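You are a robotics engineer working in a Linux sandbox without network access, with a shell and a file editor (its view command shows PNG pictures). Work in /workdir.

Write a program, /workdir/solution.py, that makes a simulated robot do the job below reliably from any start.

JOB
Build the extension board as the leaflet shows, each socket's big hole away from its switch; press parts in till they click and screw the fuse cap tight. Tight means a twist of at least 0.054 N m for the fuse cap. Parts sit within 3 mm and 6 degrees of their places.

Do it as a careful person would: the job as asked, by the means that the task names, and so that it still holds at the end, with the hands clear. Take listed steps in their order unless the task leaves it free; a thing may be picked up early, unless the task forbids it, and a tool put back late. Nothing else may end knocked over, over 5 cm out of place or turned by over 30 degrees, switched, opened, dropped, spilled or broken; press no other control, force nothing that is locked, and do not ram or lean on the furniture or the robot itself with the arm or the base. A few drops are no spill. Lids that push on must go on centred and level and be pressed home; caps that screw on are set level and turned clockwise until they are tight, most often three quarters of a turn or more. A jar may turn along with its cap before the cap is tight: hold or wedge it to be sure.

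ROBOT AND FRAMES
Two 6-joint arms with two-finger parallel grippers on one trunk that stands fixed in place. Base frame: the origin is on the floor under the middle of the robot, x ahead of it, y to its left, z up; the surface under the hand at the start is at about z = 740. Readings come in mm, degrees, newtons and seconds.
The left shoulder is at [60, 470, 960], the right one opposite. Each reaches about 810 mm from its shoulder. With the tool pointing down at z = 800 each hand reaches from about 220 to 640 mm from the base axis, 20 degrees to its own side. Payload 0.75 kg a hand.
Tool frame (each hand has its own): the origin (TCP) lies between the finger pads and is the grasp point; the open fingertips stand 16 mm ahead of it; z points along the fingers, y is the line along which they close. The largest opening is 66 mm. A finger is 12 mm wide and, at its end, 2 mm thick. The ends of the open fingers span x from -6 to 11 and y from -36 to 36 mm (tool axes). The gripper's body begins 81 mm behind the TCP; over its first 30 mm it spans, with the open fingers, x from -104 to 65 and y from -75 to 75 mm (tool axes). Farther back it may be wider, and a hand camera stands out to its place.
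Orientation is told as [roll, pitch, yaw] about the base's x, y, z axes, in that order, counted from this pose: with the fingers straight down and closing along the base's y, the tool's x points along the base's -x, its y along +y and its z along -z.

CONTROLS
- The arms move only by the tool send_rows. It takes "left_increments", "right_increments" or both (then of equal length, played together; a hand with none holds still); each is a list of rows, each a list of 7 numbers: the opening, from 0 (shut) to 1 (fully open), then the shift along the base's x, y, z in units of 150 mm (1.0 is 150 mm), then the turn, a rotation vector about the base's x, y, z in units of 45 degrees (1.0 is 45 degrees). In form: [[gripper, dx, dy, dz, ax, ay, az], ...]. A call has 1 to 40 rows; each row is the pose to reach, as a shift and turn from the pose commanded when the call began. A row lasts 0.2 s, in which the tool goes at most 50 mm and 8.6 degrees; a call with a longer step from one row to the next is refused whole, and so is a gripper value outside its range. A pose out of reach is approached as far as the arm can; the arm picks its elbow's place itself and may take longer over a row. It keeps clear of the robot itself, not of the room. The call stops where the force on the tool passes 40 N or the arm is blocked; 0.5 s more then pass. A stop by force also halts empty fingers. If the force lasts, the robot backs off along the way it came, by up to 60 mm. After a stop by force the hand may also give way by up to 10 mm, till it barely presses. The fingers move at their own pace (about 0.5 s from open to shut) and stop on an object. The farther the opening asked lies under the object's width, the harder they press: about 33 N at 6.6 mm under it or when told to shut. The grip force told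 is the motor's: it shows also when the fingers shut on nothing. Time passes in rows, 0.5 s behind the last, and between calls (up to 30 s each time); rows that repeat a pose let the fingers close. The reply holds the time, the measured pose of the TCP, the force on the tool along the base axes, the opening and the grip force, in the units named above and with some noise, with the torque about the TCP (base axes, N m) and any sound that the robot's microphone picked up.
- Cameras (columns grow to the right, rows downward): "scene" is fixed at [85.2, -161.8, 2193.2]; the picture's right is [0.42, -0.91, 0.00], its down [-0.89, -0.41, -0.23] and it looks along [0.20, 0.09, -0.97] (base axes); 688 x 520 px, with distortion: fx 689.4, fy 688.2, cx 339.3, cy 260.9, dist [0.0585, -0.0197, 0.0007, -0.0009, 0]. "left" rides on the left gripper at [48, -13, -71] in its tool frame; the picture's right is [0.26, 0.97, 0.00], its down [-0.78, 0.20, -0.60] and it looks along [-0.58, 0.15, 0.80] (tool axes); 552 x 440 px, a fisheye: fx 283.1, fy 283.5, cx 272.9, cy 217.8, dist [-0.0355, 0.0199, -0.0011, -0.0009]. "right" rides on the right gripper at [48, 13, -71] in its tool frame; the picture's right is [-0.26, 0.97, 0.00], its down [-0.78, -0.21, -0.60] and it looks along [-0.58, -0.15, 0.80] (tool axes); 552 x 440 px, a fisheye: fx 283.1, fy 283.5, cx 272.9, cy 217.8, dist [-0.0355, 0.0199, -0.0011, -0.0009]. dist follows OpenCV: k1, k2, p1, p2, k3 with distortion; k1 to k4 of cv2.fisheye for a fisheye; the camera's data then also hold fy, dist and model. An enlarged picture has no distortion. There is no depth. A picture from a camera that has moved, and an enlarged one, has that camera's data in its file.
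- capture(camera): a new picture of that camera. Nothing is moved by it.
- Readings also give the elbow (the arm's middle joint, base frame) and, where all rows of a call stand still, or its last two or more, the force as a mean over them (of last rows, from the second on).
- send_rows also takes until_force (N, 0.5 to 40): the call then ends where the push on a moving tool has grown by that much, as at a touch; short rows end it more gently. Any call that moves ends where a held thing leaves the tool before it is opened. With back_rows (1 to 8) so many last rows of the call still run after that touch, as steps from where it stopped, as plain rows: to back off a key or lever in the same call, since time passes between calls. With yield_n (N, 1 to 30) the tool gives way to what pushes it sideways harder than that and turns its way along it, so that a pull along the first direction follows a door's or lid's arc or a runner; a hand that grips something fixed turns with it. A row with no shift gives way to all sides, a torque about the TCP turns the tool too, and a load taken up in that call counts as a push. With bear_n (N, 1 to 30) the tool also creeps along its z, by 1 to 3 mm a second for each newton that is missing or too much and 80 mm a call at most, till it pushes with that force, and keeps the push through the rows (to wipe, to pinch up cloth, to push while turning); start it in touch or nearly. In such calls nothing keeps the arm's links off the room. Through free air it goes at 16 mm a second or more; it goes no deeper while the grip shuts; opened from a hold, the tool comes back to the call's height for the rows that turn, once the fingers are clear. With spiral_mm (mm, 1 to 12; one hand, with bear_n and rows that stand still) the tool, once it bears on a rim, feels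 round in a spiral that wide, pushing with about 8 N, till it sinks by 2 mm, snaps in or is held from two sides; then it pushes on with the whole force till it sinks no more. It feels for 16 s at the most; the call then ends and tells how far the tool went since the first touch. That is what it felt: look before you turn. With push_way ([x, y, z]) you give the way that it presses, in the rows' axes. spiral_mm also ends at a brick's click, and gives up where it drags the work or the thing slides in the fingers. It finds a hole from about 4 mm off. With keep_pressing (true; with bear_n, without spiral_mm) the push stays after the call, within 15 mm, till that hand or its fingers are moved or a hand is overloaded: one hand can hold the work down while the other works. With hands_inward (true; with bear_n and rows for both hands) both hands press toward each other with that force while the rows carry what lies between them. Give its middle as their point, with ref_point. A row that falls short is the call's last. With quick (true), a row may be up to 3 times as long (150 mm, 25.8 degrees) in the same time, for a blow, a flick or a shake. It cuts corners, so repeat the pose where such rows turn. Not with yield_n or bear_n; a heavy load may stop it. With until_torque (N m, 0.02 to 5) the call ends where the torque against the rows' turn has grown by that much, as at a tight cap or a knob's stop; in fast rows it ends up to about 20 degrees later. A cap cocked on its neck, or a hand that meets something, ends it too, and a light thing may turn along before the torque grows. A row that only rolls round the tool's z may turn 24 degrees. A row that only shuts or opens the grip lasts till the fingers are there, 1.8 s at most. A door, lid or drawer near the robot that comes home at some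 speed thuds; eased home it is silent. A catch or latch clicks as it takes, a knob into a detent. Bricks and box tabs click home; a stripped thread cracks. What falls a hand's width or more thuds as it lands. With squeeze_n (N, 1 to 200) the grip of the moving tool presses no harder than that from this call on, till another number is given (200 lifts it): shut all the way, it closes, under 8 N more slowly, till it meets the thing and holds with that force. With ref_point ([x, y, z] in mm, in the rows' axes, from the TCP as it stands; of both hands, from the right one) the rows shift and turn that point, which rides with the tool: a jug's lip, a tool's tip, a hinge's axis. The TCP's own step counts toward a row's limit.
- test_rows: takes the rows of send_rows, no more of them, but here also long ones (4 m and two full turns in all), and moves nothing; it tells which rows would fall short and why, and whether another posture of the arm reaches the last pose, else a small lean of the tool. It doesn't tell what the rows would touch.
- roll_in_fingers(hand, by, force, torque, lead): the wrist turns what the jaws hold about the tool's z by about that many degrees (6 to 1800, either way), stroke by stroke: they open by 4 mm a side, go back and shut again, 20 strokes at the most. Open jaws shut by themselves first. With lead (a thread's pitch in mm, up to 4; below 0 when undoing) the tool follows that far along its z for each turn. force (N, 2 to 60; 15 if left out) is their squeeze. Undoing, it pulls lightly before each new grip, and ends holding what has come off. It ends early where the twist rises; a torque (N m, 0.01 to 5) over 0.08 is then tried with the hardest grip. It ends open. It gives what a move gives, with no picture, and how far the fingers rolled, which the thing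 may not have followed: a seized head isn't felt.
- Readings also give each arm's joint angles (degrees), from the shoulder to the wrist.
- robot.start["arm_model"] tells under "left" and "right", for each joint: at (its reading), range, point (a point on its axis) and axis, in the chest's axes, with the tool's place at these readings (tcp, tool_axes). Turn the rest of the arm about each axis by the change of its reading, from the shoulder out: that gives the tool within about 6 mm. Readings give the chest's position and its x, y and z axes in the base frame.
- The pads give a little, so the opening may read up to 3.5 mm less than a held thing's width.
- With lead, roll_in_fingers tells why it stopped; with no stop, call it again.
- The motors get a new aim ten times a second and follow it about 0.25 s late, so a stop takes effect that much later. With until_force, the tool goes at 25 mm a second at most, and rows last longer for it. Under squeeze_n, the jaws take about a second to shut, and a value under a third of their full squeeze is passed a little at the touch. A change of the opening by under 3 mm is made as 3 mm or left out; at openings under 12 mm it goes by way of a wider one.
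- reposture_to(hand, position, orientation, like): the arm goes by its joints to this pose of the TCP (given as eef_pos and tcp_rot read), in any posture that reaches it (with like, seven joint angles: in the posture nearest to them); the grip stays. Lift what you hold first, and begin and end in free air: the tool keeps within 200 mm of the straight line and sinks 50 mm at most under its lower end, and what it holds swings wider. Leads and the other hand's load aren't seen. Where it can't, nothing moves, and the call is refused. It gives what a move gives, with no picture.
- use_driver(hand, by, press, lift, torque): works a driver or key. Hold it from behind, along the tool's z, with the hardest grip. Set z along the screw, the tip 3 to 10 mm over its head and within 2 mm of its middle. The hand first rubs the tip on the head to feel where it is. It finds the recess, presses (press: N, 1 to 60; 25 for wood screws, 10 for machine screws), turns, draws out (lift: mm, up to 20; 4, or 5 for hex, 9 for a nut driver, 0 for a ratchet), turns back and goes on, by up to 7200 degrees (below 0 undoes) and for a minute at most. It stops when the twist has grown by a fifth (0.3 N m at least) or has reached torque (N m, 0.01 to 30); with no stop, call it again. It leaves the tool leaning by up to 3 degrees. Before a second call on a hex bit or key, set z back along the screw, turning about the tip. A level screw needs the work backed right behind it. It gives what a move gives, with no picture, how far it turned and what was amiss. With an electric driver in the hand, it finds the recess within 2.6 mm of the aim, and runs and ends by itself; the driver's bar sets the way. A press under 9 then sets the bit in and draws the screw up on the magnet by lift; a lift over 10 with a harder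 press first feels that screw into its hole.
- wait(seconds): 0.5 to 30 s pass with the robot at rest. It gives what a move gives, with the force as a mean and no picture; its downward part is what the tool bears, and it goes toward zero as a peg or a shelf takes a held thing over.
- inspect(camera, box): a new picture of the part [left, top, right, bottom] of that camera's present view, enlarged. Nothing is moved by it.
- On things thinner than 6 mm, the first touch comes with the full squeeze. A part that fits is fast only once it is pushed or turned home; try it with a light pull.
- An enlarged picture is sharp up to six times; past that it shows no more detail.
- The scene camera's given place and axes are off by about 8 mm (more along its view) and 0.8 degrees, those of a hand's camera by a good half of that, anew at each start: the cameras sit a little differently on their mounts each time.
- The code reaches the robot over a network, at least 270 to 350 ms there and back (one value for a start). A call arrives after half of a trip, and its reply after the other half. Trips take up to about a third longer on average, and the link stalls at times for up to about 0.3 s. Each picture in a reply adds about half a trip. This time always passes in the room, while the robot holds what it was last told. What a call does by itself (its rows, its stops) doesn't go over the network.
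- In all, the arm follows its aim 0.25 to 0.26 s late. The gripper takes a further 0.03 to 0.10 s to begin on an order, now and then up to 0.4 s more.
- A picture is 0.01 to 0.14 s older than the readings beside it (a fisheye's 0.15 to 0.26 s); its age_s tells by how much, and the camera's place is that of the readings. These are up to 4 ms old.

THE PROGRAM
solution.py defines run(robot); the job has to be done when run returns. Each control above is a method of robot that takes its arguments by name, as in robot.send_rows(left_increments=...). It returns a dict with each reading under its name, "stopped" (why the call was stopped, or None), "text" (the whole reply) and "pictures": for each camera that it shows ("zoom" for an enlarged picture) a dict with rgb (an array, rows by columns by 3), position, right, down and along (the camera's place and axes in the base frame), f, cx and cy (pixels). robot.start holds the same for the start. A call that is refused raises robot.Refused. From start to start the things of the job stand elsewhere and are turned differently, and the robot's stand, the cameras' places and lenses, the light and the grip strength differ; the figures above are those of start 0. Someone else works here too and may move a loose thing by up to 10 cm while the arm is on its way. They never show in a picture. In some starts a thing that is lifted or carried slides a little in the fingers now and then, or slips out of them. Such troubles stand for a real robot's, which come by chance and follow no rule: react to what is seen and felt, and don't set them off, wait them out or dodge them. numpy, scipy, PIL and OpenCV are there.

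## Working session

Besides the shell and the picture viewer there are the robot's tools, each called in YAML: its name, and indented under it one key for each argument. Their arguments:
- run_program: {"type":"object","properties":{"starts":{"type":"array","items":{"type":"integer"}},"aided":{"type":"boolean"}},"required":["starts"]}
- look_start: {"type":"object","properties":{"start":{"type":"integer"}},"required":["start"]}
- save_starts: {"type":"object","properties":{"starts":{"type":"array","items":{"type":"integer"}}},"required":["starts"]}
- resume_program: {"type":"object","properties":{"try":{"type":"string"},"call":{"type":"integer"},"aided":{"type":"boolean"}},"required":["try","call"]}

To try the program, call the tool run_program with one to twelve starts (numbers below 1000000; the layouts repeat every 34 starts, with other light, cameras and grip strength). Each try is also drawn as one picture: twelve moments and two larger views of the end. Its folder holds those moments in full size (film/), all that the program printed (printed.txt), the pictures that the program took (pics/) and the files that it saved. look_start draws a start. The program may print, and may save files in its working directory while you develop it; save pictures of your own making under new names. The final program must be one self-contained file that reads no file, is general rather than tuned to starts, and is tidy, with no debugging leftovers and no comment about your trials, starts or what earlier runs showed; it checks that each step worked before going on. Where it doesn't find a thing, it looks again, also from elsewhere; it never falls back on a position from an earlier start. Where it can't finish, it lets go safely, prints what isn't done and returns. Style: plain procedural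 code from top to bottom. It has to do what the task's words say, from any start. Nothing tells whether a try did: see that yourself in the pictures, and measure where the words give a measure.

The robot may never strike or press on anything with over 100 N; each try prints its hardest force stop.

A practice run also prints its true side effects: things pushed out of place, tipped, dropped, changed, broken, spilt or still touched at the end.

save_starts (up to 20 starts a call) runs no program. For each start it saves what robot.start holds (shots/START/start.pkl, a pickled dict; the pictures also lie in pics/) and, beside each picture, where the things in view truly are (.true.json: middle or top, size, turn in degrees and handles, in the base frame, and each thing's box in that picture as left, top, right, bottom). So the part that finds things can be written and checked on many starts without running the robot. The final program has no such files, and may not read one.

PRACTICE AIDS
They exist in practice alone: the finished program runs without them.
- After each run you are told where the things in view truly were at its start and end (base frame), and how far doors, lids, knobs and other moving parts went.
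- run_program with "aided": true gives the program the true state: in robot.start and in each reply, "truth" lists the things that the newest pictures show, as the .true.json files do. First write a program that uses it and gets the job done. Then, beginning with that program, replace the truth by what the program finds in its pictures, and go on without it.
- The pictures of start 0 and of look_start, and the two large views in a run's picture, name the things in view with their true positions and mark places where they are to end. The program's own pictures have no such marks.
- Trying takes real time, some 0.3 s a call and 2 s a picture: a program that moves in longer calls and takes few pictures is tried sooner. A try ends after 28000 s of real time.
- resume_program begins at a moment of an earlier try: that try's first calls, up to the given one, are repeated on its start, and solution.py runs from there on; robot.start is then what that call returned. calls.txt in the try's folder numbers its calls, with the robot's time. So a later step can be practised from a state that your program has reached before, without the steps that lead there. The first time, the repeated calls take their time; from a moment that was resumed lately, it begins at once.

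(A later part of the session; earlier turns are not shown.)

```bash
cd /workdir; cat src/20_vision.py; cat dev/vutil.py
```

```text
# ---------------------------------------------------------------- drawing and fitting models

def project(picture, points):
    """Pixels and depths of points in the base frame."""
    X = apply(inv(picture["pose"]), points)
    depth = np.maximum(X[..., 2], 1e-3)
    return picture["f"] * X[..., :2] / depth[..., None] + picture["centre"], X[..., 2]


def clip_near(ring):
    """The part of a polygon (camera frame) that lies in front of the camera."""
    ahead = ring[:, 2] > NEAR
    if ahead.all() or not ahead.any():
        return ring[ahead]
    kept = []
    for a, b in zip(ring, np.roll(ring, -1, 0)):
        if a[2] > NEAR:
            kept.append(a)
        if (a[2] > NEAR) != (b[2] > NEAR):
            kept.append(a + (b - a) * (NEAR - a[2]) / (b[2] - a[2]))
    return np.array(kept)


def draw(picture, things, window):
    """Draws (model, pose) pairs: the inverse depth and the face number of each pixel.

    Also gives the colour, the thing and the surface of each face; face 0 is the background.
    """
    x0, y0, x1, y1 = window
    f, centre = picture["f"], picture["centre"] - (x0, y0)
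    size = np.array([x1 - x0, y1 - y0])
    nearness = np.zeros(size[::-1], np.float32)
    faces = np.zeros(size[::-1], np.int32)
    ray_x, ray_y = ((np.arange(size[k], dtype=np.float32) - np.float32(centre[k])) / np.float32(f)
                    for k in (0, 1))
    colours, owners, surfaces = [COLOURS["table"][None]], [[-1]], [[-1]]
    first = 1
    for number, (model, T) in enumerate(things):
        M = inv(picture["pose"]) @ T
        X = apply(M, model["points"])
        normals = model["normals"] @ M[:3, :3].T
        starts = model["starts"]
        offsets = np.sum(normals * X[starts], 1)
        pixels = f * X[:, :2] / np.maximum(X[:, 2:], NEAR) + centre
        low, high = np.minimum.reduceat(pixels, starts), np.maximum.reduceat(pixels, starts)
        cut = np.minimum.reduceat(X[:, 2], starts) <= NEAR
        shown = (offsets < -0.02) & (np.maximum.reduceat(X[:, 2], starts) > NEAR)
        shown &= cut | ((high > 0).all(1) & (low < size).all(1))
        for k in np.flatnonzero(shown):
            if cut[k]:
                rings = [clip_near(X[ring]) for ring in model["rings"][k]]
                rings = [f * ring[:, :2] / ring[:, 2:] + centre for ring in rings if len(ring)]
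                low[k], high[k] = rings[0].min(0), rings[0].max(0)
            else:
                rings = [pixels[ring] for ring in model["rings"][k]]
            left, top = max(int(low[k, 0]), 0), max(int(low[k, 1]), 0)
            right, bottom = min(int(high[k, 0]) + 2, size[0]), min(int(high[k, 1]) + 2, size[1])
            if right <= left or bottom <= top:
                continue
            mask = np.zeros((bottom - top, right - left), np.uint8)
            cv2.fillPoly(mask, [np.rint((ring - (left, top)) * 16).astype(np.int32) for ring in rings],
                         1, shift=4)
            a, b, c = (normals[k] / offsets[k]).astype(np.float32)
            plane = (a * ray_x[left:right] + c) + (b * ray_y[top:bottom, None])
            np.minimum(plane, np.float32(1 / max(X[model["rings"][k][0], 2].min(), NEAR)), out=plane)
            front = mask.view(bool) & (plane > nearness[top:bottom, left:right])
            np.copyto(nearness[top:bottom, left:right], plane, where=front)
            np.copyto(faces[top:bottom, left:right], first + k, where=front)
        light = 0.62 + 0.38 * np.maximum(model["normals"] @ T[2, :3], -0.3)
        colours.append(model["colours"] * light[:, None])
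        owners.append(np.full(len(starts), number))
        surfaces.append(model["surfaces"] + first)
        first += len(starts)
    return nearness, faces, np.vstack(colours), np.concatenate(owners), np.concatenate(surfaces)


def model_edges(picture, model, T, others=(), margin=0, count=500):
    """Points on the edges of a model that the picture should show, given what hides them.

    Gives the points (model frame), the edges' normals in the picture and the colours on the
    side that each normal points away from and toward.
    """
    height, width = picture["rgb"].shape[:2]
    pixels, depth = project(picture, apply(T, model["points"]))
    low, high = np.array([-margin, -margin]), np.array([width + margin, height + margin])
    if depth.min() > NEAR:
        low, high = np.maximum(low, pixels.min(0) - 8), np.minimum(high, pixels.max(0) + 8)
    if (high - low < 12).any() or depth.max() < NEAR:
        return None
    window = (*low.astype(int), *high.astype(int))
    nearness, faces, colours, owners, surfaces = draw(picture, [(model, T), *others], window)
    surface = surfaces[faces]
    border = np.zeros(surface.shape, bool)
    border[:, :-1] = surface[:, 1:] != surface[:, :-1]
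    across = np.zeros(surface.shape, bool)
    across[:-1] = surface[1:] != surface[:-1]
    border |= across
    border[:5], border[-5:], border[:, :5], border[:, -5:] = False, False, False, False
    v, u = np.nonzero(border)
    v2, u2 = v + across[v, u], u + ~across[v, u]
    second = nearness[v2, u2] > nearness[v, u]
    v, v2, u, u2 = (np.where(second, b, a) for a, b in ((v, v2), (v2, v), (u, u2), (u2, u)))
    own = np.flatnonzero(owners[faces[v, u]] == 0)
    own = np.random.default_rng(0).permutation(own)[:3 * count]
    if len(own) < 10:
        return None
    v, u, v2, u2 = v[own], u[own], v2[own], u2[own]
    dy, dx = (grid.ravel() for grid in np.mgrid[-4:5, -4:5])
    weights = np.exp(-(dx ** 2 + dy ** 2) / 10.0)
    patch = surface[v[:, None] + dy.clip(-3, 3), u[:, None] + dx.clip(-3, 3)]
    inner, outer = patch == surface[v, u][:, None], patch == surface[v2, u2][:, None]
    normals = ((outer * 1.0 - inner) * weights) @ np.c_[dx, dy]
    length = np.linalg.norm(normals, axis=1)
    normals /= length[:, None] + 1e-9
    sides = []
    for way in (-2, 2):
        sides.append(faces[np.rint(v + way * normals[:, 1]).astype(int),
                           np.rint(u + way * normals[:, 0]).astype(int)])
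    inside, outside = colours[sides[0]], colours[sides[1]]
    contrast = np.linalg.norm(outside - inside, axis=1) / np.linalg.norm(outside + inside + 30, axis=1)
    keep = np.flatnonzero((length > 12) & (contrast > 0.07))[:count]
    if len(keep) < 10:
        return None
    rays = np.c_[(np.c_[u, v] + window[:2] - picture["centre"]) / picture["f"], np.ones(len(u))]
    points = apply(inv(T) @ picture["pose"], rays[keep] / nearness[v, u][keep, None])
    return {"points": points, "normals": normals[keep], "inside": inside[keep], "outside": outside[keep],
            "length": len(keep) * border.sum() / len(own)}


def sample(image, pixels):
    pixels = pixels.astype(np.float32)
    return cv2.remap(image, pixels[..., 0], pixels[..., 1], cv2.INTER_LINEAR,
                     borderMode=cv2.BORDER_REPLICATE)


def edge_strength(before, after, edges):
    """How much a step from one colour to another is like the expected one, from 0 to 1."""
    expected = (edges["outside"] - edges["inside"]) @ OPPONENT
    expected /= np.linalg.norm(expected, axis=1, keepdims=True)
    step = (after - before) @ OPPONENT
    along = np.maximum(np.einsum("nkc,nc->nk", step, expected.astype(np.float32)), 0)
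    size = np.linalg.norm(step, axis=2) + 1e-3
    relative = along * (along / size) ** 2 / ((before + after).mean(2) + 40)
    return relative / (relative + 0.06), along


def find_edges(picture, edges, pixels, reach):
    """The best matching edge along each normal: its offset in pixels and its strength."""
    steps = np.arange(-reach - 2, reach + 3)
    profile = sample(picture["smooth"], pixels[:, None] + edges["normals"][:, None] * steps[:, None])
    strength, slope = edge_strength(profile[:, :-2], profile[:, 2:], edges)
    peak = (slope[:, 1:-1] >= slope[:, :-2]) & (slope[:, 1:-1] > slope[:, 2:])
    merit = strength[:, 1:-1] * peak * np.exp(-0.7 * (steps[2:-2] / reach) ** 2)
    best = merit.argmax(1)
    rows = np.arange(len(best))
    a, b, c = (slope[rows, best + k] for k in range(3))
    offset = best - reach + 0.5 * (a - c) / np.minimum(a - 2 * b + c, -1e-6)
    height, width = picture["rgb"].shape[:2]
    seen = ((pixels > 3) & (pixels < (width - 4, height - 4))).all(1)
    found = seen & (merit[rows, best] > 0.1)
    return np.where(found, offset, 99.0), np.where(found, strength[rows, best + 1], 0.0), seen


def pixel_motion(picture, T, points):
    """Pixels of model points, and how they move with a twist of the model."""
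    arms = points @ T[:3, :3].T
    pixels, depth = project(picture, arms + T[:3, 3])
    axes = picture["pose"][:3, :3].T
    slopes = (pixels - picture["centre"]) / picture["f"]
    by_shift = (axes[:2] - slopes[:, :, None] * axes[2]) * (picture["f"] / depth)[:, None, None]
    return pixels, np.concatenate([by_shift, np.cross(arms[:, None], by_shift) * DEG], 2)


def refine(picture, model, T, prior, covariance, others=(), reaches=(12, 6, 3)):
    """Moves a model onto its edges in the picture; the prior holds what they leave open."""
    stiffness = np.linalg.inv(covariance)
    for reach in reaches:
        edges = model_edges(picture, model, T, others)
        if edges is None:
            return None
        for cutoff in np.geomspace(reach + 1, reach / 2 + 0.5, 5):
            pixels, motion = pixel_motion(picture, T, edges["points"])
            offset, strength, seen = find_edges(picture, edges, pixels, reach)
            J = np.einsum("nk,nkj->nj", edges["normals"], motion)
            weight = strength * np.maximum(1 - (offset / cutoff) ** 2, 0) ** 2
            weight *= min(1, 150 / len(weight)) / (0.3 * reach) ** 2
            information = J.T @ (J * weight[:, None]) + stiffness
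            T = nudged(T, np.linalg.solve(information, J.T @ (weight * offset)
                                          + stiffness @ twist_to(T, prior)))
    pixels = project(picture, apply(T, edges["points"]))[0]
    offset, strength, seen = find_edges(picture, edges, pixels, 3)
    matched = (np.abs(offset) < 1.6) * np.minimum(strength / 0.35, 1)
    return {"pose": T, "covariance": np.linalg.inv(information), "length": edges["length"],
            "score": matched.sum() / max(seen.sum(), 10), "edges": edges, "matched": matched}


def rough_poses(picture, model, prior, covariance, others=(), count=3):
    """Tries many poses out of the prior's spread and gives the few that match best."""
    edges = model_edges(picture, model, prior, others, margin=40, count=120)
    if edges is None:
        return []
    pixels, motion = pixel_motion(picture, prior, edges["points"])
    J = np.einsum("nk,nkj->nj", edges["normals"], motion)
    root = np.linalg.cholesky(covariance)
    _, sizes, axes = np.linalg.svd(J @ root / np.sqrt(len(J)), full_matrices=False)
    basis = root @ axes.T
    rng = np.random.default_rng(0)
    blur = float(np.clip(np.prod(np.maximum(sizes[:3], 3)) ** (1 / 3) / 2.5, 2.5, 12))
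    tries = rng.normal(size=(2000, 6)) * np.where(sizes > blur, 1.25, 0.5)
    height, width = picture["rgb"].shape[:2]
    for _ in range(3):
        moved = pixels[:, None] + np.einsum("nkj,hj->nhk", motion @ basis, tries)
        side = edges["normals"][:, None] * blur
        strength = edge_strength(sample(picture["smooth"], moved - side),
                                 sample(picture["smooth"], moved + side), edges)[0]
        seen = ((moved > 0) & (moved < (width, height))).all(2)
        merit = np.where(seen, strength, 0.2).mean(0) - 0.003 * (tries ** 2).sum(1)
        ranked = tries[np.argsort(-merit)]
        best = []
        while len(best) < 6 and len(ranked):
            best.append(ranked[0])
            ranked = ranked[np.linalg.norm((ranked - ranked[0]) * sizes, axis=1) > 1.5 * blur]
        jitter = rng.normal(size=(600, 6)) * np.minimum(0.7 * blur / (sizes + 1e-6), 0.7)
        jitter[:len(best)] = 0
        tries = np.resize(best, (600, 6)) + jitter
        blur = max(0.55 * blur, 2.0)
    return [nudged(prior, basis @ z) for z in best[:count]]


def locate(picture, model, prior, covariance, others=(), good=0.8):
    """The pose of a model in a picture, near the prior; None if it is not in view."""
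    fits = []
    for T in rough_poses(picture, model, prior, covariance, others):
        fit = refine(picture, model, T, prior, covariance, others)
        if fit:
            fits.append(fit)
            if fit["score"] > good:
                break
    return max(fits, key=lambda fit: fit["score"], default=None)


import json,sys,pickle,time
from PIL import Image
import os,glob
for f in sorted(glob.glob('/workdir/src/[0-9]*.py')):
    exec(compile(open(f).read(),f,'exec'))
np.set_printoptions(precision=2,suppress=True,linewidth=200)
def mkpic(p):
    rgb=p['rgb']
    return {'rgb':rgb,'f':p['f'],'centre':np.array([p['cx'],p['cy']])-0.5,'smooth':cv2.GaussianBlur(rgb.astype(np.float32),(0,0),1.0),
      'pose':pose(Rotation.from_matrix(np.array([p['right'],p['down'],p['along']]).T).as_matrix(),p['position'])}
def loadpic(f):
    p=json.load(open(f[:-4]+'.json'));p['rgb']=np.array(Image.open(f).convert('RGB'));return mkpic(p)
def overlay(pic,fits,gamma=.7):
    im=(255*(pic['rgb']/255.)**gamma).astype(np.uint8)
    for r in fits:
        if r is None: continue
        px=project(pic,apply(r['pose'],r['edges']['points']))[0]
        for (u,v),m in zip(px,r['matched']):
            cv2.circle(im,(int(round(u)),int(round(v))),1,(0,255,0) if m>.5 else (255,0,255),-1)
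    return im
def wire(pic,things,gamma=.7,im=None,col=(255,255,0)):
    if im is None: im=(255*(pic['rgb']/255.)**gamma).astype(np.uint8)
    h,w=im.shape[:2]
    n,f,c,o,s=draw(pic,things,(0,0,w,h));s=s[f]
    e=np.zeros((h,w),bool);e[:,:-1]|=s[:,1:]!=s[:,:-1];e[:-1]|=s[1:]!=s[:-1]
    im[e]=col;return im
def rectify(pic,T,z,ra,rb,s,grid=10,gamma=.7):
    A,B=np.meshgrid(np.arange(ra[0],ra[1],1/s),np.arange(rb[1],rb[0],-1/s))
    uv=project(pic,apply(T,np.stack([A,B,np.full(A.shape,z)],-1)))[0].astype(np.float32)
    im=cv2.remap(pic['rgb'],uv[...,0],uv[...,1],cv2.INTER_CUBIC)
    im=(255*(im/255.)**gamma).astype(np.uint8)
    if grid:
        ov=im.copy()
        for x in range(int(np.ceil(ra[0]/grid))*grid,ra[1],grid):
            cv2.line(ov,(int((x-ra[0])*s),0),(int((x-ra[0])*s),9999),(0,255,255),1);cv2.putText(im,str(x),(int((x-ra[0])*s),10),0,.3,(255,255,0))
        for y in range(int(np.ceil(rb[0]/grid))*grid,rb[1],grid):
            cv2.line(ov,(0,int((rb[1]-y)*s)),(9999,int((rb[1]-y)*s)),(0,255,255),1);cv2.putText(im,str(y),(0,int((rb[1]-y)*s)),0,.3,(255,255,0))
        im=cv2.addWeighted(im,.75,ov,.25,0)
    return im
def grid(ims,cols,out,scale=1):
    h=max(i.shape[0] for i in ims);w=max(i.shape[1] for i in ims);rows=(len(ims)+cols-1)//cols
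    M=np.zeros((h*rows,w*cols,3),np.uint8)
    for j,i in enumerate(ims): M[j//cols*h:j//cols*h+i.shape[0],j%cols*w:j%cols*w+i.shape[1]]=i
    if scale!=1: M=cv2.resize(M,None,fx=scale,fy=scale,interpolation=cv2.INTER_AREA)
    Image.fromarray(M).save(out)
```

```bash
cd /workdir; cat dev/kin0.py dev/e4.py; cat dev/g3.py
```

```text
import numpy as np
from scipy.spatial.transform import Rotation
D=np.pi/180
R0=np.diag([-1.,1,-1])
def rot(v): return Rotation.from_rotvec(v).as_matrix()
def rotvec(R): return Rotation.from_matrix(R).as_rotvec()
def Rx(a): return rot([a*D,0,0])
def Ry(a): return rot([0,a*D,0])
def Rz(a): return rot([0,0,a*D])
def pose(R=np.eye(3),p=(0,0,0)):
    T=np.eye(4);T[:3,:3]=R;T[:3,3]=p;return T
def inv(T): return pose(T[:3,:3].T,-T[:3,:3].T@T[:3,3])
def read_pose(r,h):
    a=r[h+'_tcp_rot']
    return pose(Rz(a[2])@Ry(a[1])@Rx(a[0])@R0,r[h+'_eef_pos'])
def fk_model(m,q,chest):
    T=np.eye(4)
    for i in range(7):
        a=np.array(m['axis'][i]);p=np.array(m['point'][i])
        if not a.any(): continue
        R=rot(a/np.linalg.norm(a)*(q[i]-m['at'][i])*D)
        T=T@pose(R,p-R@p)
    return pose(np.eye(3),chest)@T@pose(np.array(m['tool_axes']).T,m['tcp'])

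SH={'left':np.array([60,470,960.]),'right':np.array([60,-470,960.])}
L1=np.hypot(59.55,300);A1=np.degrees(np.arctan2(59.55,300));L2=300;L3=199.8
LO=np.array([-175,-104,2,-175,-105,-175.]);HI=np.array([175,70,178,175,126,175.])
def fk(h,q):
    R=Rz(q[0])@Ry(q[1]);p=SH[h]+R@[59.55,0,300]
    R=R@Ry(q[2]);p=p+R@[0,0,L2]
    R=R@Rz(q[3])@Ry(q[4])@Rz(q[5])
    return pose(R,p+R@[0,0,L3])
def wrap(a): return (a+180)%360-180
def ik(h,T,flip=False):
    w=T[:3,3]-T[:3,2]*L3-SH[h]
    q1=np.degrees(np.arctan2(w[1],w[0]));r=np.hypot(w[0],w[1]);d=np.linalg.norm(w)
    c=(d*d-L1*L1-L2*L2)/(2*L1*L2)
    if abs(c)>1: return None
    e=np.degrees(np.arccos(c))
    q2=np.degrees(np.arctan2(r,w[2])-np.arctan2(L2*np.sin(e*D),L1+L2*np.cos(e*D)))-A1
    q3=e+A1
    M=(Rz(q1)@Ry(q2+q3)).T@T[:3,:3]
    q5=np.degrees(np.arccos(np.clip(M[2,2],-1,1)));q4=np.degrees(np.arctan2(M[1,2],M[0,2]));q6=np.degrees(np.arctan2(M[2,1],-M[2,0]))
    if flip: q4,q5,q6=wrap(q4+180),-q5,wrap(q6+180)
    return np.array([q1,q2,q3,q4,q5,q6])
def read_q(r,h):
    a=r[h+'_joint angles'];s=-1 if h=='left' else 1
    return np.array([s*a[0],a[1],a[3],s*a[4],a[5],s*a[6]])
def down(x,y,z,yaw=0,tilt=0):
    return pose(Rz(yaw)@Ry(tilt)@R0,(x,y,z))
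class Arm:
    def __init__(s,robot):
        s.robot=robot;s.r=robot.start;s.cmd={h:read_pose(s.r,h) for h in SH};s.g={h:1.0 for h in SH};s.log=[]
    def row(s,h,T):
        c=s.cmd[h]
        return [s.g[h],*((T[:3,3]-c[:3,3])/150),*(rotvec(T[:3,:3]@c[:3,:3].T)/D/45)]
    def send(s,h,Ts,**kw):
        for i in range(0,len(Ts),40):
            part=Ts[i:i+40]
            s.r=s.robot.send_rows(**{h+'_increments':[[float(x) for x in s.row(h,T)] for T in part]},**kw)
            s.cmd[h]=part[-1]
            s.log.append((h,[T.copy() for T in part],{k:v for k,v in s.r.items() if k not in('pictures','truth')},kw))
            if s.r['stopped']: print('STOP',s.r['stopped']);break
        return s.r
    def line(s,h,T,step=35,turn=7,hold=0,**kw):
        c=s.cmd[h];v=rotvec(T[:3,:3]@c[:3,:3].T);d=T[:3,3]-c[:3,3]
        n=max(1,int(np.ceil(max(np.linalg.norm(d)/step,np.linalg.norm(v)/D/turn))))
        return s.send(h,[pose(rot(v*k/n)@c[:3,:3],c[:3,3]+d*k/n) for k in range(1,n+1)]+[T]*hold,**kw)
    def joint(s,h,T,hold=2,flip=False):
        q0=ik(h,s.cmd[h]);q1=ik(h,T,flip)
        assert q1 is not None and (q1>LO).all() and (q1<HI).all(),q1
        n=1
        while True:
            Ts=[fk(h,q0+(q1-q0)*k/n) for k in range(n+1)]
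            if all(np.linalg.norm(a[:3,3]-b[:3,3])<45 and np.linalg.norm(rotvec(a[:3,:3]@b[:3,:3].T))<8*D for a,b in zip(Ts,Ts[1:])): break
            n+=1
        return s.send(h,Ts[1:]+[T]*hold)
def scene_px(robot,P):
    import cv2
    c=robot.start['pictures']['scene']
    R=np.array([c['right'],c['down'],c['along']]);X=(np.array(P,float)-c['position'])@R.T
    K=np.array([[c['f'],0,c['cx']],[0,c['fy'],c['cy']],[0,0,1]])
    return cv2.projectPoints(X.reshape(-1,3),np.zeros(3),np.zeros(3),K,np.array(c['dist'],float))[0].reshape(-1,2)
def scene_zoom(robot,P,w):
    u,v=scene_px(robot,P)[0]
    u=np.clip(u,w/2,688-w/2);v=np.clip(v,w*.375,520-w*.375)
    return robot.inspect(camera='scene',box=[int(u-w/2),int(v-w*.375),int(u+w/2),int(v+w*.375)])
def hand_cam(robot,h):
    c=robot.start['pictures'][h]
    return inv(read_pose(robot.start,h))@pose(np.array([c['right'],c['down'],c['along']]).T,c['position'])
def hand_zoom(robot,A,h,P,w):
    import cv2
    c=robot.start['pictures'][h];C=inv(read_pose(A.r,h)@hand_cam(robot,h))
    X=C[:3,:3]@np.array(P,float)+C[:3,3]
    K=np.array([[c['f'],0,c['cx']],[0,c['fy'],c['cy']],[0,0,1]])
    u,v=cv2.fisheye.projectPoints(X.reshape(1,1,3),np.zeros(3),np.zeros(3),K,np.array(c['dist'],float))[0].ravel()
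    u=np.clip(u,w/2,552-w/2);v=np.clip(v,w*.4,440-w*.4)
    return robot.inspect(camera=h,box=[int(u-w/2),int(v-w*.4),int(u+w/2),int(v+w*.4)])
import pickle,time
def run(robot):
    A=Arm(robot);rec=[];rng=np.random.default_rng(1)
    S=[t for t in robot.start['truth'] if t['name']=='board shell'][0];C=np.array(S['centre'])
    def snap(name,h,box):
        r=robot.inspect(camera=h,box=box)
        rec.append((name,h,read_pose(A.r,h),A.cmd[h],r['pictures']['zoom'],A.r[h+'_opening'],S))
    for h,s in (('left',1),('right',-1)):
        A.joint(h,down(330,s*560,1000,s*20))
    for h,s in (('left',1),('right',-1)):
        for g in (1,.7,.4,.15,0):
            A.g[h]=g;A.line(h,A.cmd[h],hold=5)
            snap('finger',h,[110,60,440,330])
        A.g[h]=1
        n=0
        while n<24:
            d=C-SH[h];yaw0=np.degrees(np.arctan2(d[1],d[0]))
            R=Rz(yaw0+rng.uniform(-50,50))@Ry(rng.uniform(-40,0))@Rz(rng.uniform(-100,100))@R0
            P=C+[rng.uniform(-20,20),rng.uniform(-110,110),0]
            T=pose(R,P-R@[0,0,rng.uniform(90,150)])
            q=ik(h,T)
            if q is None or q[4]<20 or q[2]<25 or abs(q[5])>165 or abs(q[3])>100 or q[1]>66 or T[2,3]<850: continue
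            n+=1
            A.joint(h,T,hold=3)
            snap('shell',h,[130,0,420,240])
        A.joint(h,down(330,s*560,1000,s*20))
    r=scene_zoom(robot,C,200)
    rec.append(('scene',None,None,None,r['pictures']['zoom'],0,S))
    pickle.dump(rec,open('rec.pkl','wb'))
    pickle.dump(A.log,open('log.pkl','wb'))
exec(open('dev/bundle.py').read())
def fingers(p,g):
    out=[]
    for s in (1,-1):
        def ring(x0,x1,y0,y1,z):
            a,b=sorted((s*(g/2+y0),s*(g/2+y1)));return np.array([(x1,b,z),(x0,b,z),(x0,a,z),(x1,a,z)])
        hi=ring(p['x0'],p['x1'],p['e0'],p['e0']+p['t'],16);lo=ring(p['X0'],p['X1'],p['e1'],p['T'],-14)
        out+=walls(lo,hi,'black')+[([hi],'black',True)]
    return out
par=dict(x0=-2,x1=9,e0=0,t=1.5,X0=-16,X1=13,e1=0,T=12)
groups=[]
for f in sorted(glob.glob('runs/007*/rec.pkl')):
    rec=pickle.load(open(f,'rb'))
    for h in HANDS:
        vs=[(mkpic(r[4]),r[2],r[5]) for r in rec if r[0]=='finger' and r[1]==h]
        for pic,T,g in vs: pic['pose']=inv(T)@pic['pose']
        groups.append([vs,np.eye(4),f,h])
print([v[2] for v in groups[0][0]],[v[2] for v in groups[1][0]])
C=spread(4,.6)
def hide(g): return [(solid(prism(rectangle(90,70,0,s*(g/2+30)),-60,-10,'black')),np.eye(4)) for s in (1,-1)][:0]
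for G in groups:
    pic,_,g=G[0][1];G[1]=locate(pic,solid(fingers(par,g)),np.eye(4),C,good=.9)['pose']
free=list(par);p0=dict(par)
for reach in (10,8,6,4,3,3,2):
    n=len(free);H=np.eye(n)/9;gv=np.array([p0[k]-par[k] for k in free])/9;keep=[]
    for G in groups:
        T=G[1];A=np.linalg.inv(C);ga=A@twist_to(T,np.eye(4));B=np.zeros((n,6))
        for pic,_,g in G[0][:4]:
            m=solid(fingers(par,g));a,b=segs(m);V=m['points']
            dV=np.array([(solid(fingers({**par,k:par[k]+.01},g))['points']-V)/.01 for k in free])
            e=model_edges(pic,m,T,count=1000);X=e['points']
            ok=(X[:,2]>-9)&(e['outside'][:,0]>100)
            e={k:(v[ok] if k!='length' else v) for k,v in e.items()};X=e['points']
            d=V[b]-V[a];t=np.clip(np.einsum('nsk,sk->ns',X[:,None]-V[a],d)/((d*d).sum(1)+1e-9),0,1)
            s=np.linalg.norm(V[a]+t[...,None]*d-X[:,None],axis=2).argmin(1);t=t[np.arange(len(s)),s];X=V[a[s]]+t[:,None]*d[s]
            px,mo=pixel_motion(pic,T,X);off,st,seen=find_edges(pic,e,px,reach)
            J=np.einsum('nk,nkj->nj',e['normals'],mo);dX=dV[:,a[s]]*(1-t)[:,None]+dV[:,b[s]]*t[:,None]
            K=np.einsum('nj,pnj->np',J[:,:3],dX@T[:3,:3].T);w=st*np.maximum(1-(off/(reach+.5))**2,0)**2*.3
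            A+=J.T@(J*w[:,None]);ga+=J.T@(w*off);B+=K.T@(J*w[:,None]);H+=K.T@(K*w[:,None]);gv+=K.T@(w*off)
        H-=B@np.linalg.solve(A,B.T);gv-=B@np.linalg.solve(A,ga);keep.append((A,B,ga))
    dp=np.linalg.solve(H,gv)
    for k,x in zip(free,dp): par[k]+=x
    for G,(A,B,ga) in zip(groups,keep): G[1]=nudged(G[1],np.linalg.solve(A,ga-B.T@dp))
print({k:round(float(v),2) for k,v in par.items()},np.sqrt(np.diag(np.linalg.inv(H))))
for G in groups:
    c=G[0][0][0]['pose'];print(G[2][8:16],G[3],twist_to(np.eye(4),G[1]),'cam',c[:3,3],(inv(G[1])@c)[:3,3])
grid([wire(pic,[(solid(fingers(par,g)),G[1])],.5) for G in (groups[2],groups[5]) for pic,_,g in G[0][:4]],4,'v/a.png',.8)
pickle.dump({(G[2],G[3]):G[1] for G in groups},open('dev/handeye.pkl','wb'))
```

```bash
cd /workdir; cat dev/bundle.py dev/g1.py dev/g2.py; cat shots/0/pics/*scene*.true.json | head -60; ls runs/007_start0
```

```text
exec(open('dev/vutil.py').read())
def segs(model):
    a=[];b=[]
    for rings in model['rings']:
        for s in rings:
            i=np.arange(s.start,s.stop);a.append(i);b.append(np.roll(i,-1))
    return np.concatenate(a),np.concatenate(b)
def bundle(build,par,free,views,rounds=(8,5,3,3,3),sig=2.0,out=None,cols=4,scale=.8,cov=None):
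    """views: list of [pic, T, others]"""
    par=dict(par);p0=dict(par)
    for reach in rounds:
        m=solid(build(par));a,b=segs(m);V=m['points']
        dV=[]
        for k in free:
            q=dict(par);q[k]+=0.01;dV.append((solid(build(q))['points']-V)/0.01)
        dV=np.array(dV);n=len(free)
        H=np.eye(n)/sig**2;g=np.array([(p0[k]-par[k]) for k in free])/sig**2;fits=[]
        for v in views:
            pic,T,others=v[:3];C=v[3] if len(v)>3 else spread(20,5)
            r=refine(pic,m,T,T,C,others,reaches=(reach,));v[1]=T=r['pose'];fits.append(r)
            e=model_edges(pic,m,T,others,count=2000);X=e['points']
            d=V[b]-V[a];t=np.clip(np.einsum('nsk,sk->ns',X[:,None]-V[a],d)/((d*d).sum(1)+1e-9),0,1)
            dist=np.linalg.norm(V[a]+t[...,None]*d-X[:,None],axis=2);s=dist.argmin(1);t=t[np.arange(len(s)),s]
            X=V[a[s]]+t[:,None]*d[s]
            px,mo=pixel_motion(pic,T,X);off,st,seen=find_edges(pic,e,px,reach)
            J=np.einsum('nk,nkj->nj',e['normals'],mo)
            dX=dV[:,a[s]]*(1-t)[:,None]+dV[:,b[s]]*t[:,None]
            K=np.einsum('nj,pnj->np',J[:,:3],dX@T[:3,:3].T)
            w=st*np.maximum(1-(off/(reach+.5))**2,0)**2*.3
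            A=J.T@(J*w[:,None])+np.linalg.inv(C);B=K.T@(J*w[:,None])
            H+=K.T@(K*w[:,None])-B@np.linalg.solve(A,B.T);g+=K.T@(w*off)-B@np.linalg.solve(A,J.T@(w*off))
        dp=np.linalg.solve(H,g)
        for k,x in zip(free,dp): par[k]+=x
    sd=np.sqrt(np.diag(np.linalg.inv(H)))
    print(' '.join(f'{k}={par[k]:.2f}({s:.2f})' for k,s in zip(free,sd)))
    print('scores',[round(r['score'],2) for r in fits])
    if out: grid([overlay(v[0],[r]) for v,r in zip(views,fits)],cols,out,scale)
    return par,fits
def hand_cov(pic,T,shift=6,turn=3,own=spread(1,1)):
    L=lever(T[:3,3]-pic['pose'][:3,3]);return L@spread(shift,turn)@L.T+own
def handview(i,m,Ts,own=spread(3,2),rec=[]):
    if not rec: rec+=pickle.load(open('runs/006_start0/rec.pkl','rb'))
    pic=mkpic(rec[i][4])
    if not isinstance(Ts,list): Ts=[Ts]
    fs=[locate(pic,m,T,hand_cov(pic,T,own=own)) for T in Ts]
    r=max([f for f in fs if f],key=lambda f:f['score'])
    return [pic,r['pose'],()]
def sceneview(f,m,Ts,own=spread(3,2)):
    pic=loadpic(f)
    if not isinstance(Ts,list): Ts=[Ts]
    Ts=[shifted(T,(12,-12,0)) for T in Ts]
    fs=[locate(pic,m,T,spread((8,8,8),(1,1,2))+own) for T in Ts]
    r=max([f for f in fs if f],key=lambda f:f['score'])
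    return [pic,r['pose'],(),spread(5,.5)]
exec(open('dev/bundle.py').read())
def shell(p):
    f=prism(rectangle(268,112,radius=p['r']),0,p['H'],'ivory',[rectangle(p['il'],p['iw'])])+prism(rectangle(p['il']+.5,p['iw']+.5),0.5,p['fl'],'ivory')
    for k,c in zip((1,0,-1),('green','dark','red')):
        y=k*p['pitch']
        f+=patch(rectangle(p['sl'],p['sw'],p['rx'],y),p['fl'],c)
        for s in (1,-1):
            f+=prism(rectangle(p['et'],p['ew'],p['rx']+s*p['ex'],y),p['fl'],p['eh'],'ivory')
            for t in (1,-1):
                f+=prism(rectangle(p['cl'],p['ct'],p['rx']+s*p['cx'],y+t*p['cy']),p['fl'],p['ch'],'ivory')
    f+=prism(rectangle(p['pol'],p['pow'],p['px']),p['fl'],p['ph'],'ivory',[rectangle(p['pil'],p['piw'],p['px'])])+patch(rectangle(p['ol'],p['ow'],p['px']),p['fl'],'orange')
    return f
par=dict(r=5,H=34,il=260,iw=104,fl=4,pitch=27,sl=168,sw=12,rx=20,et=3,ew=19,ex=102,eh=10,cl=14,ct=3,cx=94.5,cy=8,ch=11,pol=30,pow=46,pil=25,piw=41,px=-109,ph=9,ol=22,ow=36)
m=solid(shell(par));T=at(438,24,740,-91)
P='runs/005_start0/pics/'
views=[handview(i,m,T) for i in (17,18,19,20,21)]+[sceneview(P+f,m,T) for f in ('014_zoom.png','026_zoom.png','027_zoom.png')]
bundle(shell,par,[k for k in par if k!='H'],views,out='v/a.png',rounds=(5,4,3,3,3,2,2),sig=1)
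def frame(p):
    holes=[rectangle(p['cl'],p['cw'],p['cx'],p['y1']),circle(p['fd'],p['fx'],p['y2']),circle(p['ld'],p['lx'],p['y2'])]
    for k in range(4):
        holes+=[rectangle(p['sl'],p['sw'],p['x0']+k*p['pitch'],p['y1']),rectangle(p['wl'],p['ww'],p['x0']+k*p['pitch'],p['y2'])]
    return prism(rectangle(p['L'],p['W'],radius=p['r']),p['b'],p['t'],p['col'],holes)
par=dict(L=268,W=112,r=5,b=5,t=11,cl=19,cw=41,cx=-106,y1=24,y2=-30.5,fd=15,fx=-113,ld=11,lx=-86,sl=37,sw=41,wl=19,ww=26,x0=-56,pitch=52,col='dark')
m=solid(frame(par));T=at(564,444,740,-69)
views=[handview(i,m,T) for i in (27,28,29)]+[sceneview(P+f,m,T) for f in ('028_zoom.png','029_zoom.png')]
bundle(frame,par,[k for k in par if k not in('L','W','t','col')],views,out='v/b.png',cols=3,rounds=(5,4,3,3,3,2,2),sig=1)
exec(open('dev/bundle.py').read())
P='runs/005_start0/pics/';Q='runs/003_start0/pics/'
def lying(x,y,z,yaws,tilt,h): return [at(x,y,z,a)@pose(ry(tilt))@at(0,0,-h) for a in yaws]
ims=[]
def go(build,par,fixed,views):
    par,fits=bundle(build,par,[k for k in par if k not in fixed],views,rounds=(8,5,4,3,3,2,2),sig=2)
    for v,r in zip(views,fits):
        px=project(v[0],apply(r['pose'],r['edges']['points']))[0];lo=np.maximum(px.min(0)-15,0).astype(int);hi=(px.max(0)+15).astype(int)
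        im=overlay(v[0],[r])[lo[1]:hi[1],lo[0]:hi[0]];s=260/max(im.shape[:2]);ims.append(cv2.resize(im,None,fx=s,fy=s,interpolation=cv2.INTER_AREA))
    print('  poses',[(r['pose'][:3,3].round(1).tolist(),round(angle_between(r['pose'][:3,2],UP),1)) for r in fits])
def sw(p): return prism(rectangle(p['bl'],p['bw'],radius=.6),0,p['b'],'dark')+prism(rectangle(22,30,radius=1.2),p['b'],p['t'],'white')+prism(rectangle(p['rl'],p['rw']),p['t'],p['r'],'rocker')
par=dict(bl=18,bw=25,b=16,t=27,rl=17,rw=24,r=28);m=solid(sw(par));Ts=lying(387,-382,751,(-23,157),82,14)
go(sw,par,[],[handview(i,m,Ts) for i in (0,1,2)]+[sceneview(Q+'006_zoom.png',m,Ts)])
def ch(p): return prism(rectangle(p['bl'],p['bw'],radius=.6),0,p['b'],'dark')+prism(rectangle(22,45,radius=1.2),p['b'],p['t'],'grey')
par=dict(bl=18,bw=40,b=16,t=28);m=solid(ch(par));Ts=lying(303,-91,751,(-168,12),82,14)
go(ch,par,[],[handview(i,m,Ts) for i in (8,9,10)]+[sceneview(P+'035_zoom.png',m,Ts)])
def so(p): return prism(rectangle(p['bl'],p['bw'],radius=.6),0,p['b'],'dark')+prism(rectangle(44,45,radius=p['r']),p['b'],p['t'],'white')+patch(circle(p['D'],0,p['Y']),p['t'],'black')+patch(circle(p['d'],p['x'],p['y']),p['t'],'black')+patch(circle(p['d'],-p['x'],p['y']),p['t'],'black')
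par=dict(bl=36,bw=40,b=16,t=28,r=1.9,D=8,Y=11,d=6,x=9.5,y=-11);m=solid(so(par));Ts=at(325,-158,740,103)
go(so,par,[],[handview(i,m,Ts) for i in (11,12)]+[sceneview(P+'035_zoom.png',m,Ts),sceneview(P+'037_zoom.png',m,at(594,174,740,115))])
def ho(p): return prism(circle(14),0,p['b'],'dark')+prism(circle(p['D']),p['b'],p['t'],'dark')+prism(circle(p['n']),p['t'],p['h'],'brass')+patch(circle(p['i']),p['h'],'black')
par=dict(b=16,D=20,t=28,n=12,h=36,i=7);m=solid(ho(par));Ts=lying(415,-290,750,range(0,360,15),85,18)
go(ho,par,[],[handview(i,m,Ts,spread(8,5)) for i in (3,4,5)]+[sceneview(Q+'006_zoom.png',m,Ts,spread(8,5))])
def la(p): return prism(circle(p['d']),0,p['b'],'dark')+prism(circle(14),p['b'],p['t'],'green')
par=dict(b=16,d=10,t=30);m=solid(la(par));Ts=lying(556,267,747,range(0,360,15),90,15)
go(la,par,[],[handview(i,m,Ts,spread(4,5)) for i in (22,23)]+[sceneview(P+'037_zoom.png',m,Ts,spread(4,5))])
def ca(p): return prism(circle(p['d']),0,p['h'],'dark')
par=dict(d=24,h=22);m=solid(ca(par));Ts=at(475,-350,740)
go(ca,par,[],[handview(i,m,Ts,spread((8,8,1),1)) for i in (6,7)]+[sceneview(Q+'006_zoom.png',m,Ts,spread((8,8,1),1))])
def ra(p): return prism(rectangle(200,12,radius=.8),0,p['f'],'red')+prism(rectangle(p['l'],p['w'],radius=.6),p['f'],p['t'],'red')+patch(rectangle(p['sl'],p['sw']),p['t'],'brass')+sum([prism(rectangle(p['kl'],p['kw'],(k-1.5)*p['pitch']+p['o']),p['t'],16,'brass') for k in range(4)],[])
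par=dict(f=3,l=198,w=8,t=15,sl=190,sw=2,kl=9,kw=6,pitch=52,o=0);m=solid(ra(par));Ts=[at(247,272,740,89)]
go(ra,par,[],[handview(i,m,Ts) for i in (24,25,26)])
def co(p):
    holes=[rectangle(p['cl'],p['cw'],-106,24),circle(p['fd'],-113,-30),circle(p['ld'],-86,-30)]
    for k in range(4):
        holes+=[rectangle(p['sl'],p['sw'],-56+k*52,24),rectangle(p['wl'],p['ww'],-56+k*52,-30)]
    return prism(rectangle(p['L'],p['W'],radius=5),0,p['t'],'blue',holes)
par=dict(L=268,W=112,t=8,cl=24,cw=47,fd=22,ld=16,sl=46,sw=47,wl=24,ww=32);m=solid(co(par));Ts=[at(x,y,740,a) for a in (168,175,182) for x,y in ((650,-255),(630,-255))]
go(co,par,[],[handview(i,m,Ts,spread((10,10,1),(1,1,3))) for i in (15,16)])
def bl(p): return prism(rectangle(p['L'],p['W'],radius=1.5),0,p['H'],'wood',[circle(p['a'],-p['x']),circle(p['b'],0),circle(p['c'],p['x'])])+prism(circle(6,p['x']),4,36,'steel')
par=dict(L=150,W=36,H=16,a=11.5,b=15.5,c=7.5,x=52);m=solid(bl(par));Ts=[at(596,-76,740,a)@at(-52,0,0) for a in (-77,-73,-81)]
go(bl,par,[],[handview(14,m,Ts)]+[sceneview(f,m,Ts) for f in (Q+'007_zoom.png',P+'038_zoom.png')])
grid(ims,8,'v/a.png')
{"time_s": 0.0, "things": [{"name": "board shell", "centre": [438.0, 24.0, 757.0], "size": [268.0, 112.0, 34.0], "yaw": -91.0, "tilt": 0, "foot_top_z": [740.0, 774.0], "box": [270, 184, 402, 268]}, {"name": "earth rail", "centre": [377.0, 322.0, 748.0], "size": [200.0, 12.0, 16.0], "yaw": -67.0, "tilt": 0, "foot_top_z": [740.0, 756.0], "box": [158, 202, 249, 209]}, {"name": "neutral rail", "centre": [305.0, 364.0, 748.0], "size": [200.0, 12.0, 16.0], "yaw": 87.0, "tilt": 0, "foot_top_z": [740.0, 756.0], "box": [133, 208, 213, 250]}, {"name": "live rail", "centre": [247.0, 272.0, 748.0], "size": [200.0, 12.0, 16.0], "yaw": 89.0, "tilt": 0, "foot_top_z": [740.0, 756.0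], "box": [156, 246, 239, 288]}, {"name": "surge guard", "centre": [242.0, -253.0, 748.0], "size": [24.0, 40.0, 16.0], "yaw": 26.0, "tilt": 0, "foot_top_z": [740.0, 756.0], "box": [409, 361, 429, 373]}, {"name": "grid frame", "centre": [564.0, 444.0, 746.0], "size": [268.0, 112.0, 11.0], "yaw": -69.0, "tilt": 0, "foot_top_z": [740.0, 751.0], "box": [130, 87, 251, 139]}, {"name": "socket module", "centre": [594.0, 174.0, 754.0], "size": [44.0, 45.0, 28.0], "yaw": 115.0, "tilt": 0, "foot_top_z": [740.0, 768.0], "box": [293, 134, 313, 156]}, {"name": "switch module", "centre": [458.0, -195.0, 751.0], "size": [22.0, 30.0, 28.0], "yaw": 3.0, "tilt": 82, "foot_top_z": [738.0, 763.0], "box": [426, 255, 441, 273]}, {"name": "socket module", "centre": [311.0, 103.0, 754.0], "size": [44.0, 45.0, 28.0], "yaw": -75.0, "tilt": 0, "foot_top_z": [740.0, 768.0], "box": [267, 257, 290, 281]}, {"name": "switch module", "centre": [285.0, -402.0, 751.0], "size": [22.0, 30.0, 28.0], "yaw": 12.0, "tilt": 82, "foot_top_z": [738.0, 763.0], "box": [486, 369, 502, 386]}, {"name": "socket module", "centre": [333.0, 35.0, 754.0], "size": [44.0, 45.0, 28.0], "yaw": 176.0, "tilt": 0, "foot_top_z": [740.0, 768.0], "box": [297, 258, 326, 287]}, {"name": "switch module", "centre": [342.0, -306.0, 751.0], "size": [22.0, 30.0, 28.0], "yaw": 134.0, "tilt": 82, "foot_top_z": [738.0, 763.0], "box": [459, 325, 469, 339]}, {"name": "socket module", "centre": [325.0, -158.0, 754.0], "size": [44.0, 45.0, 28.0], "yaw": 103.0, "tilt": 0, "foot_top_z": [740.0, 768.0], "box": [381, 300, 401, 324]}, {"name": "switch module", "centre": [387.0, -382.0, 751.0], "size": [22.0, 30.0, 28.0], "yaw": -23.0, "tilt": 82, "foot_top_z": [738.0, 763.0], "box": [491, 319, 512, 338]}, {"name": "charging module", "centre": [303.0, -91.0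, 751.0], "size": [22.0, 45.0, 28.0], "yaw": -168.0, "tilt": 82, "foot_top_z": [738.0, 763.0], "box": [349, 300, 372, 317]}, {"name": "pilot lamp", "centre": [556.0, 267.0, 747.0], "size": [14.0, 14.0, 30.0], "yaw": 33.0, "tilt": 90, "foot_top_z": [740.0, 754.0]}]}calls.txt
film
film.png
log.pkl
pics
printed.txt
rec.pkl
solution.py
```

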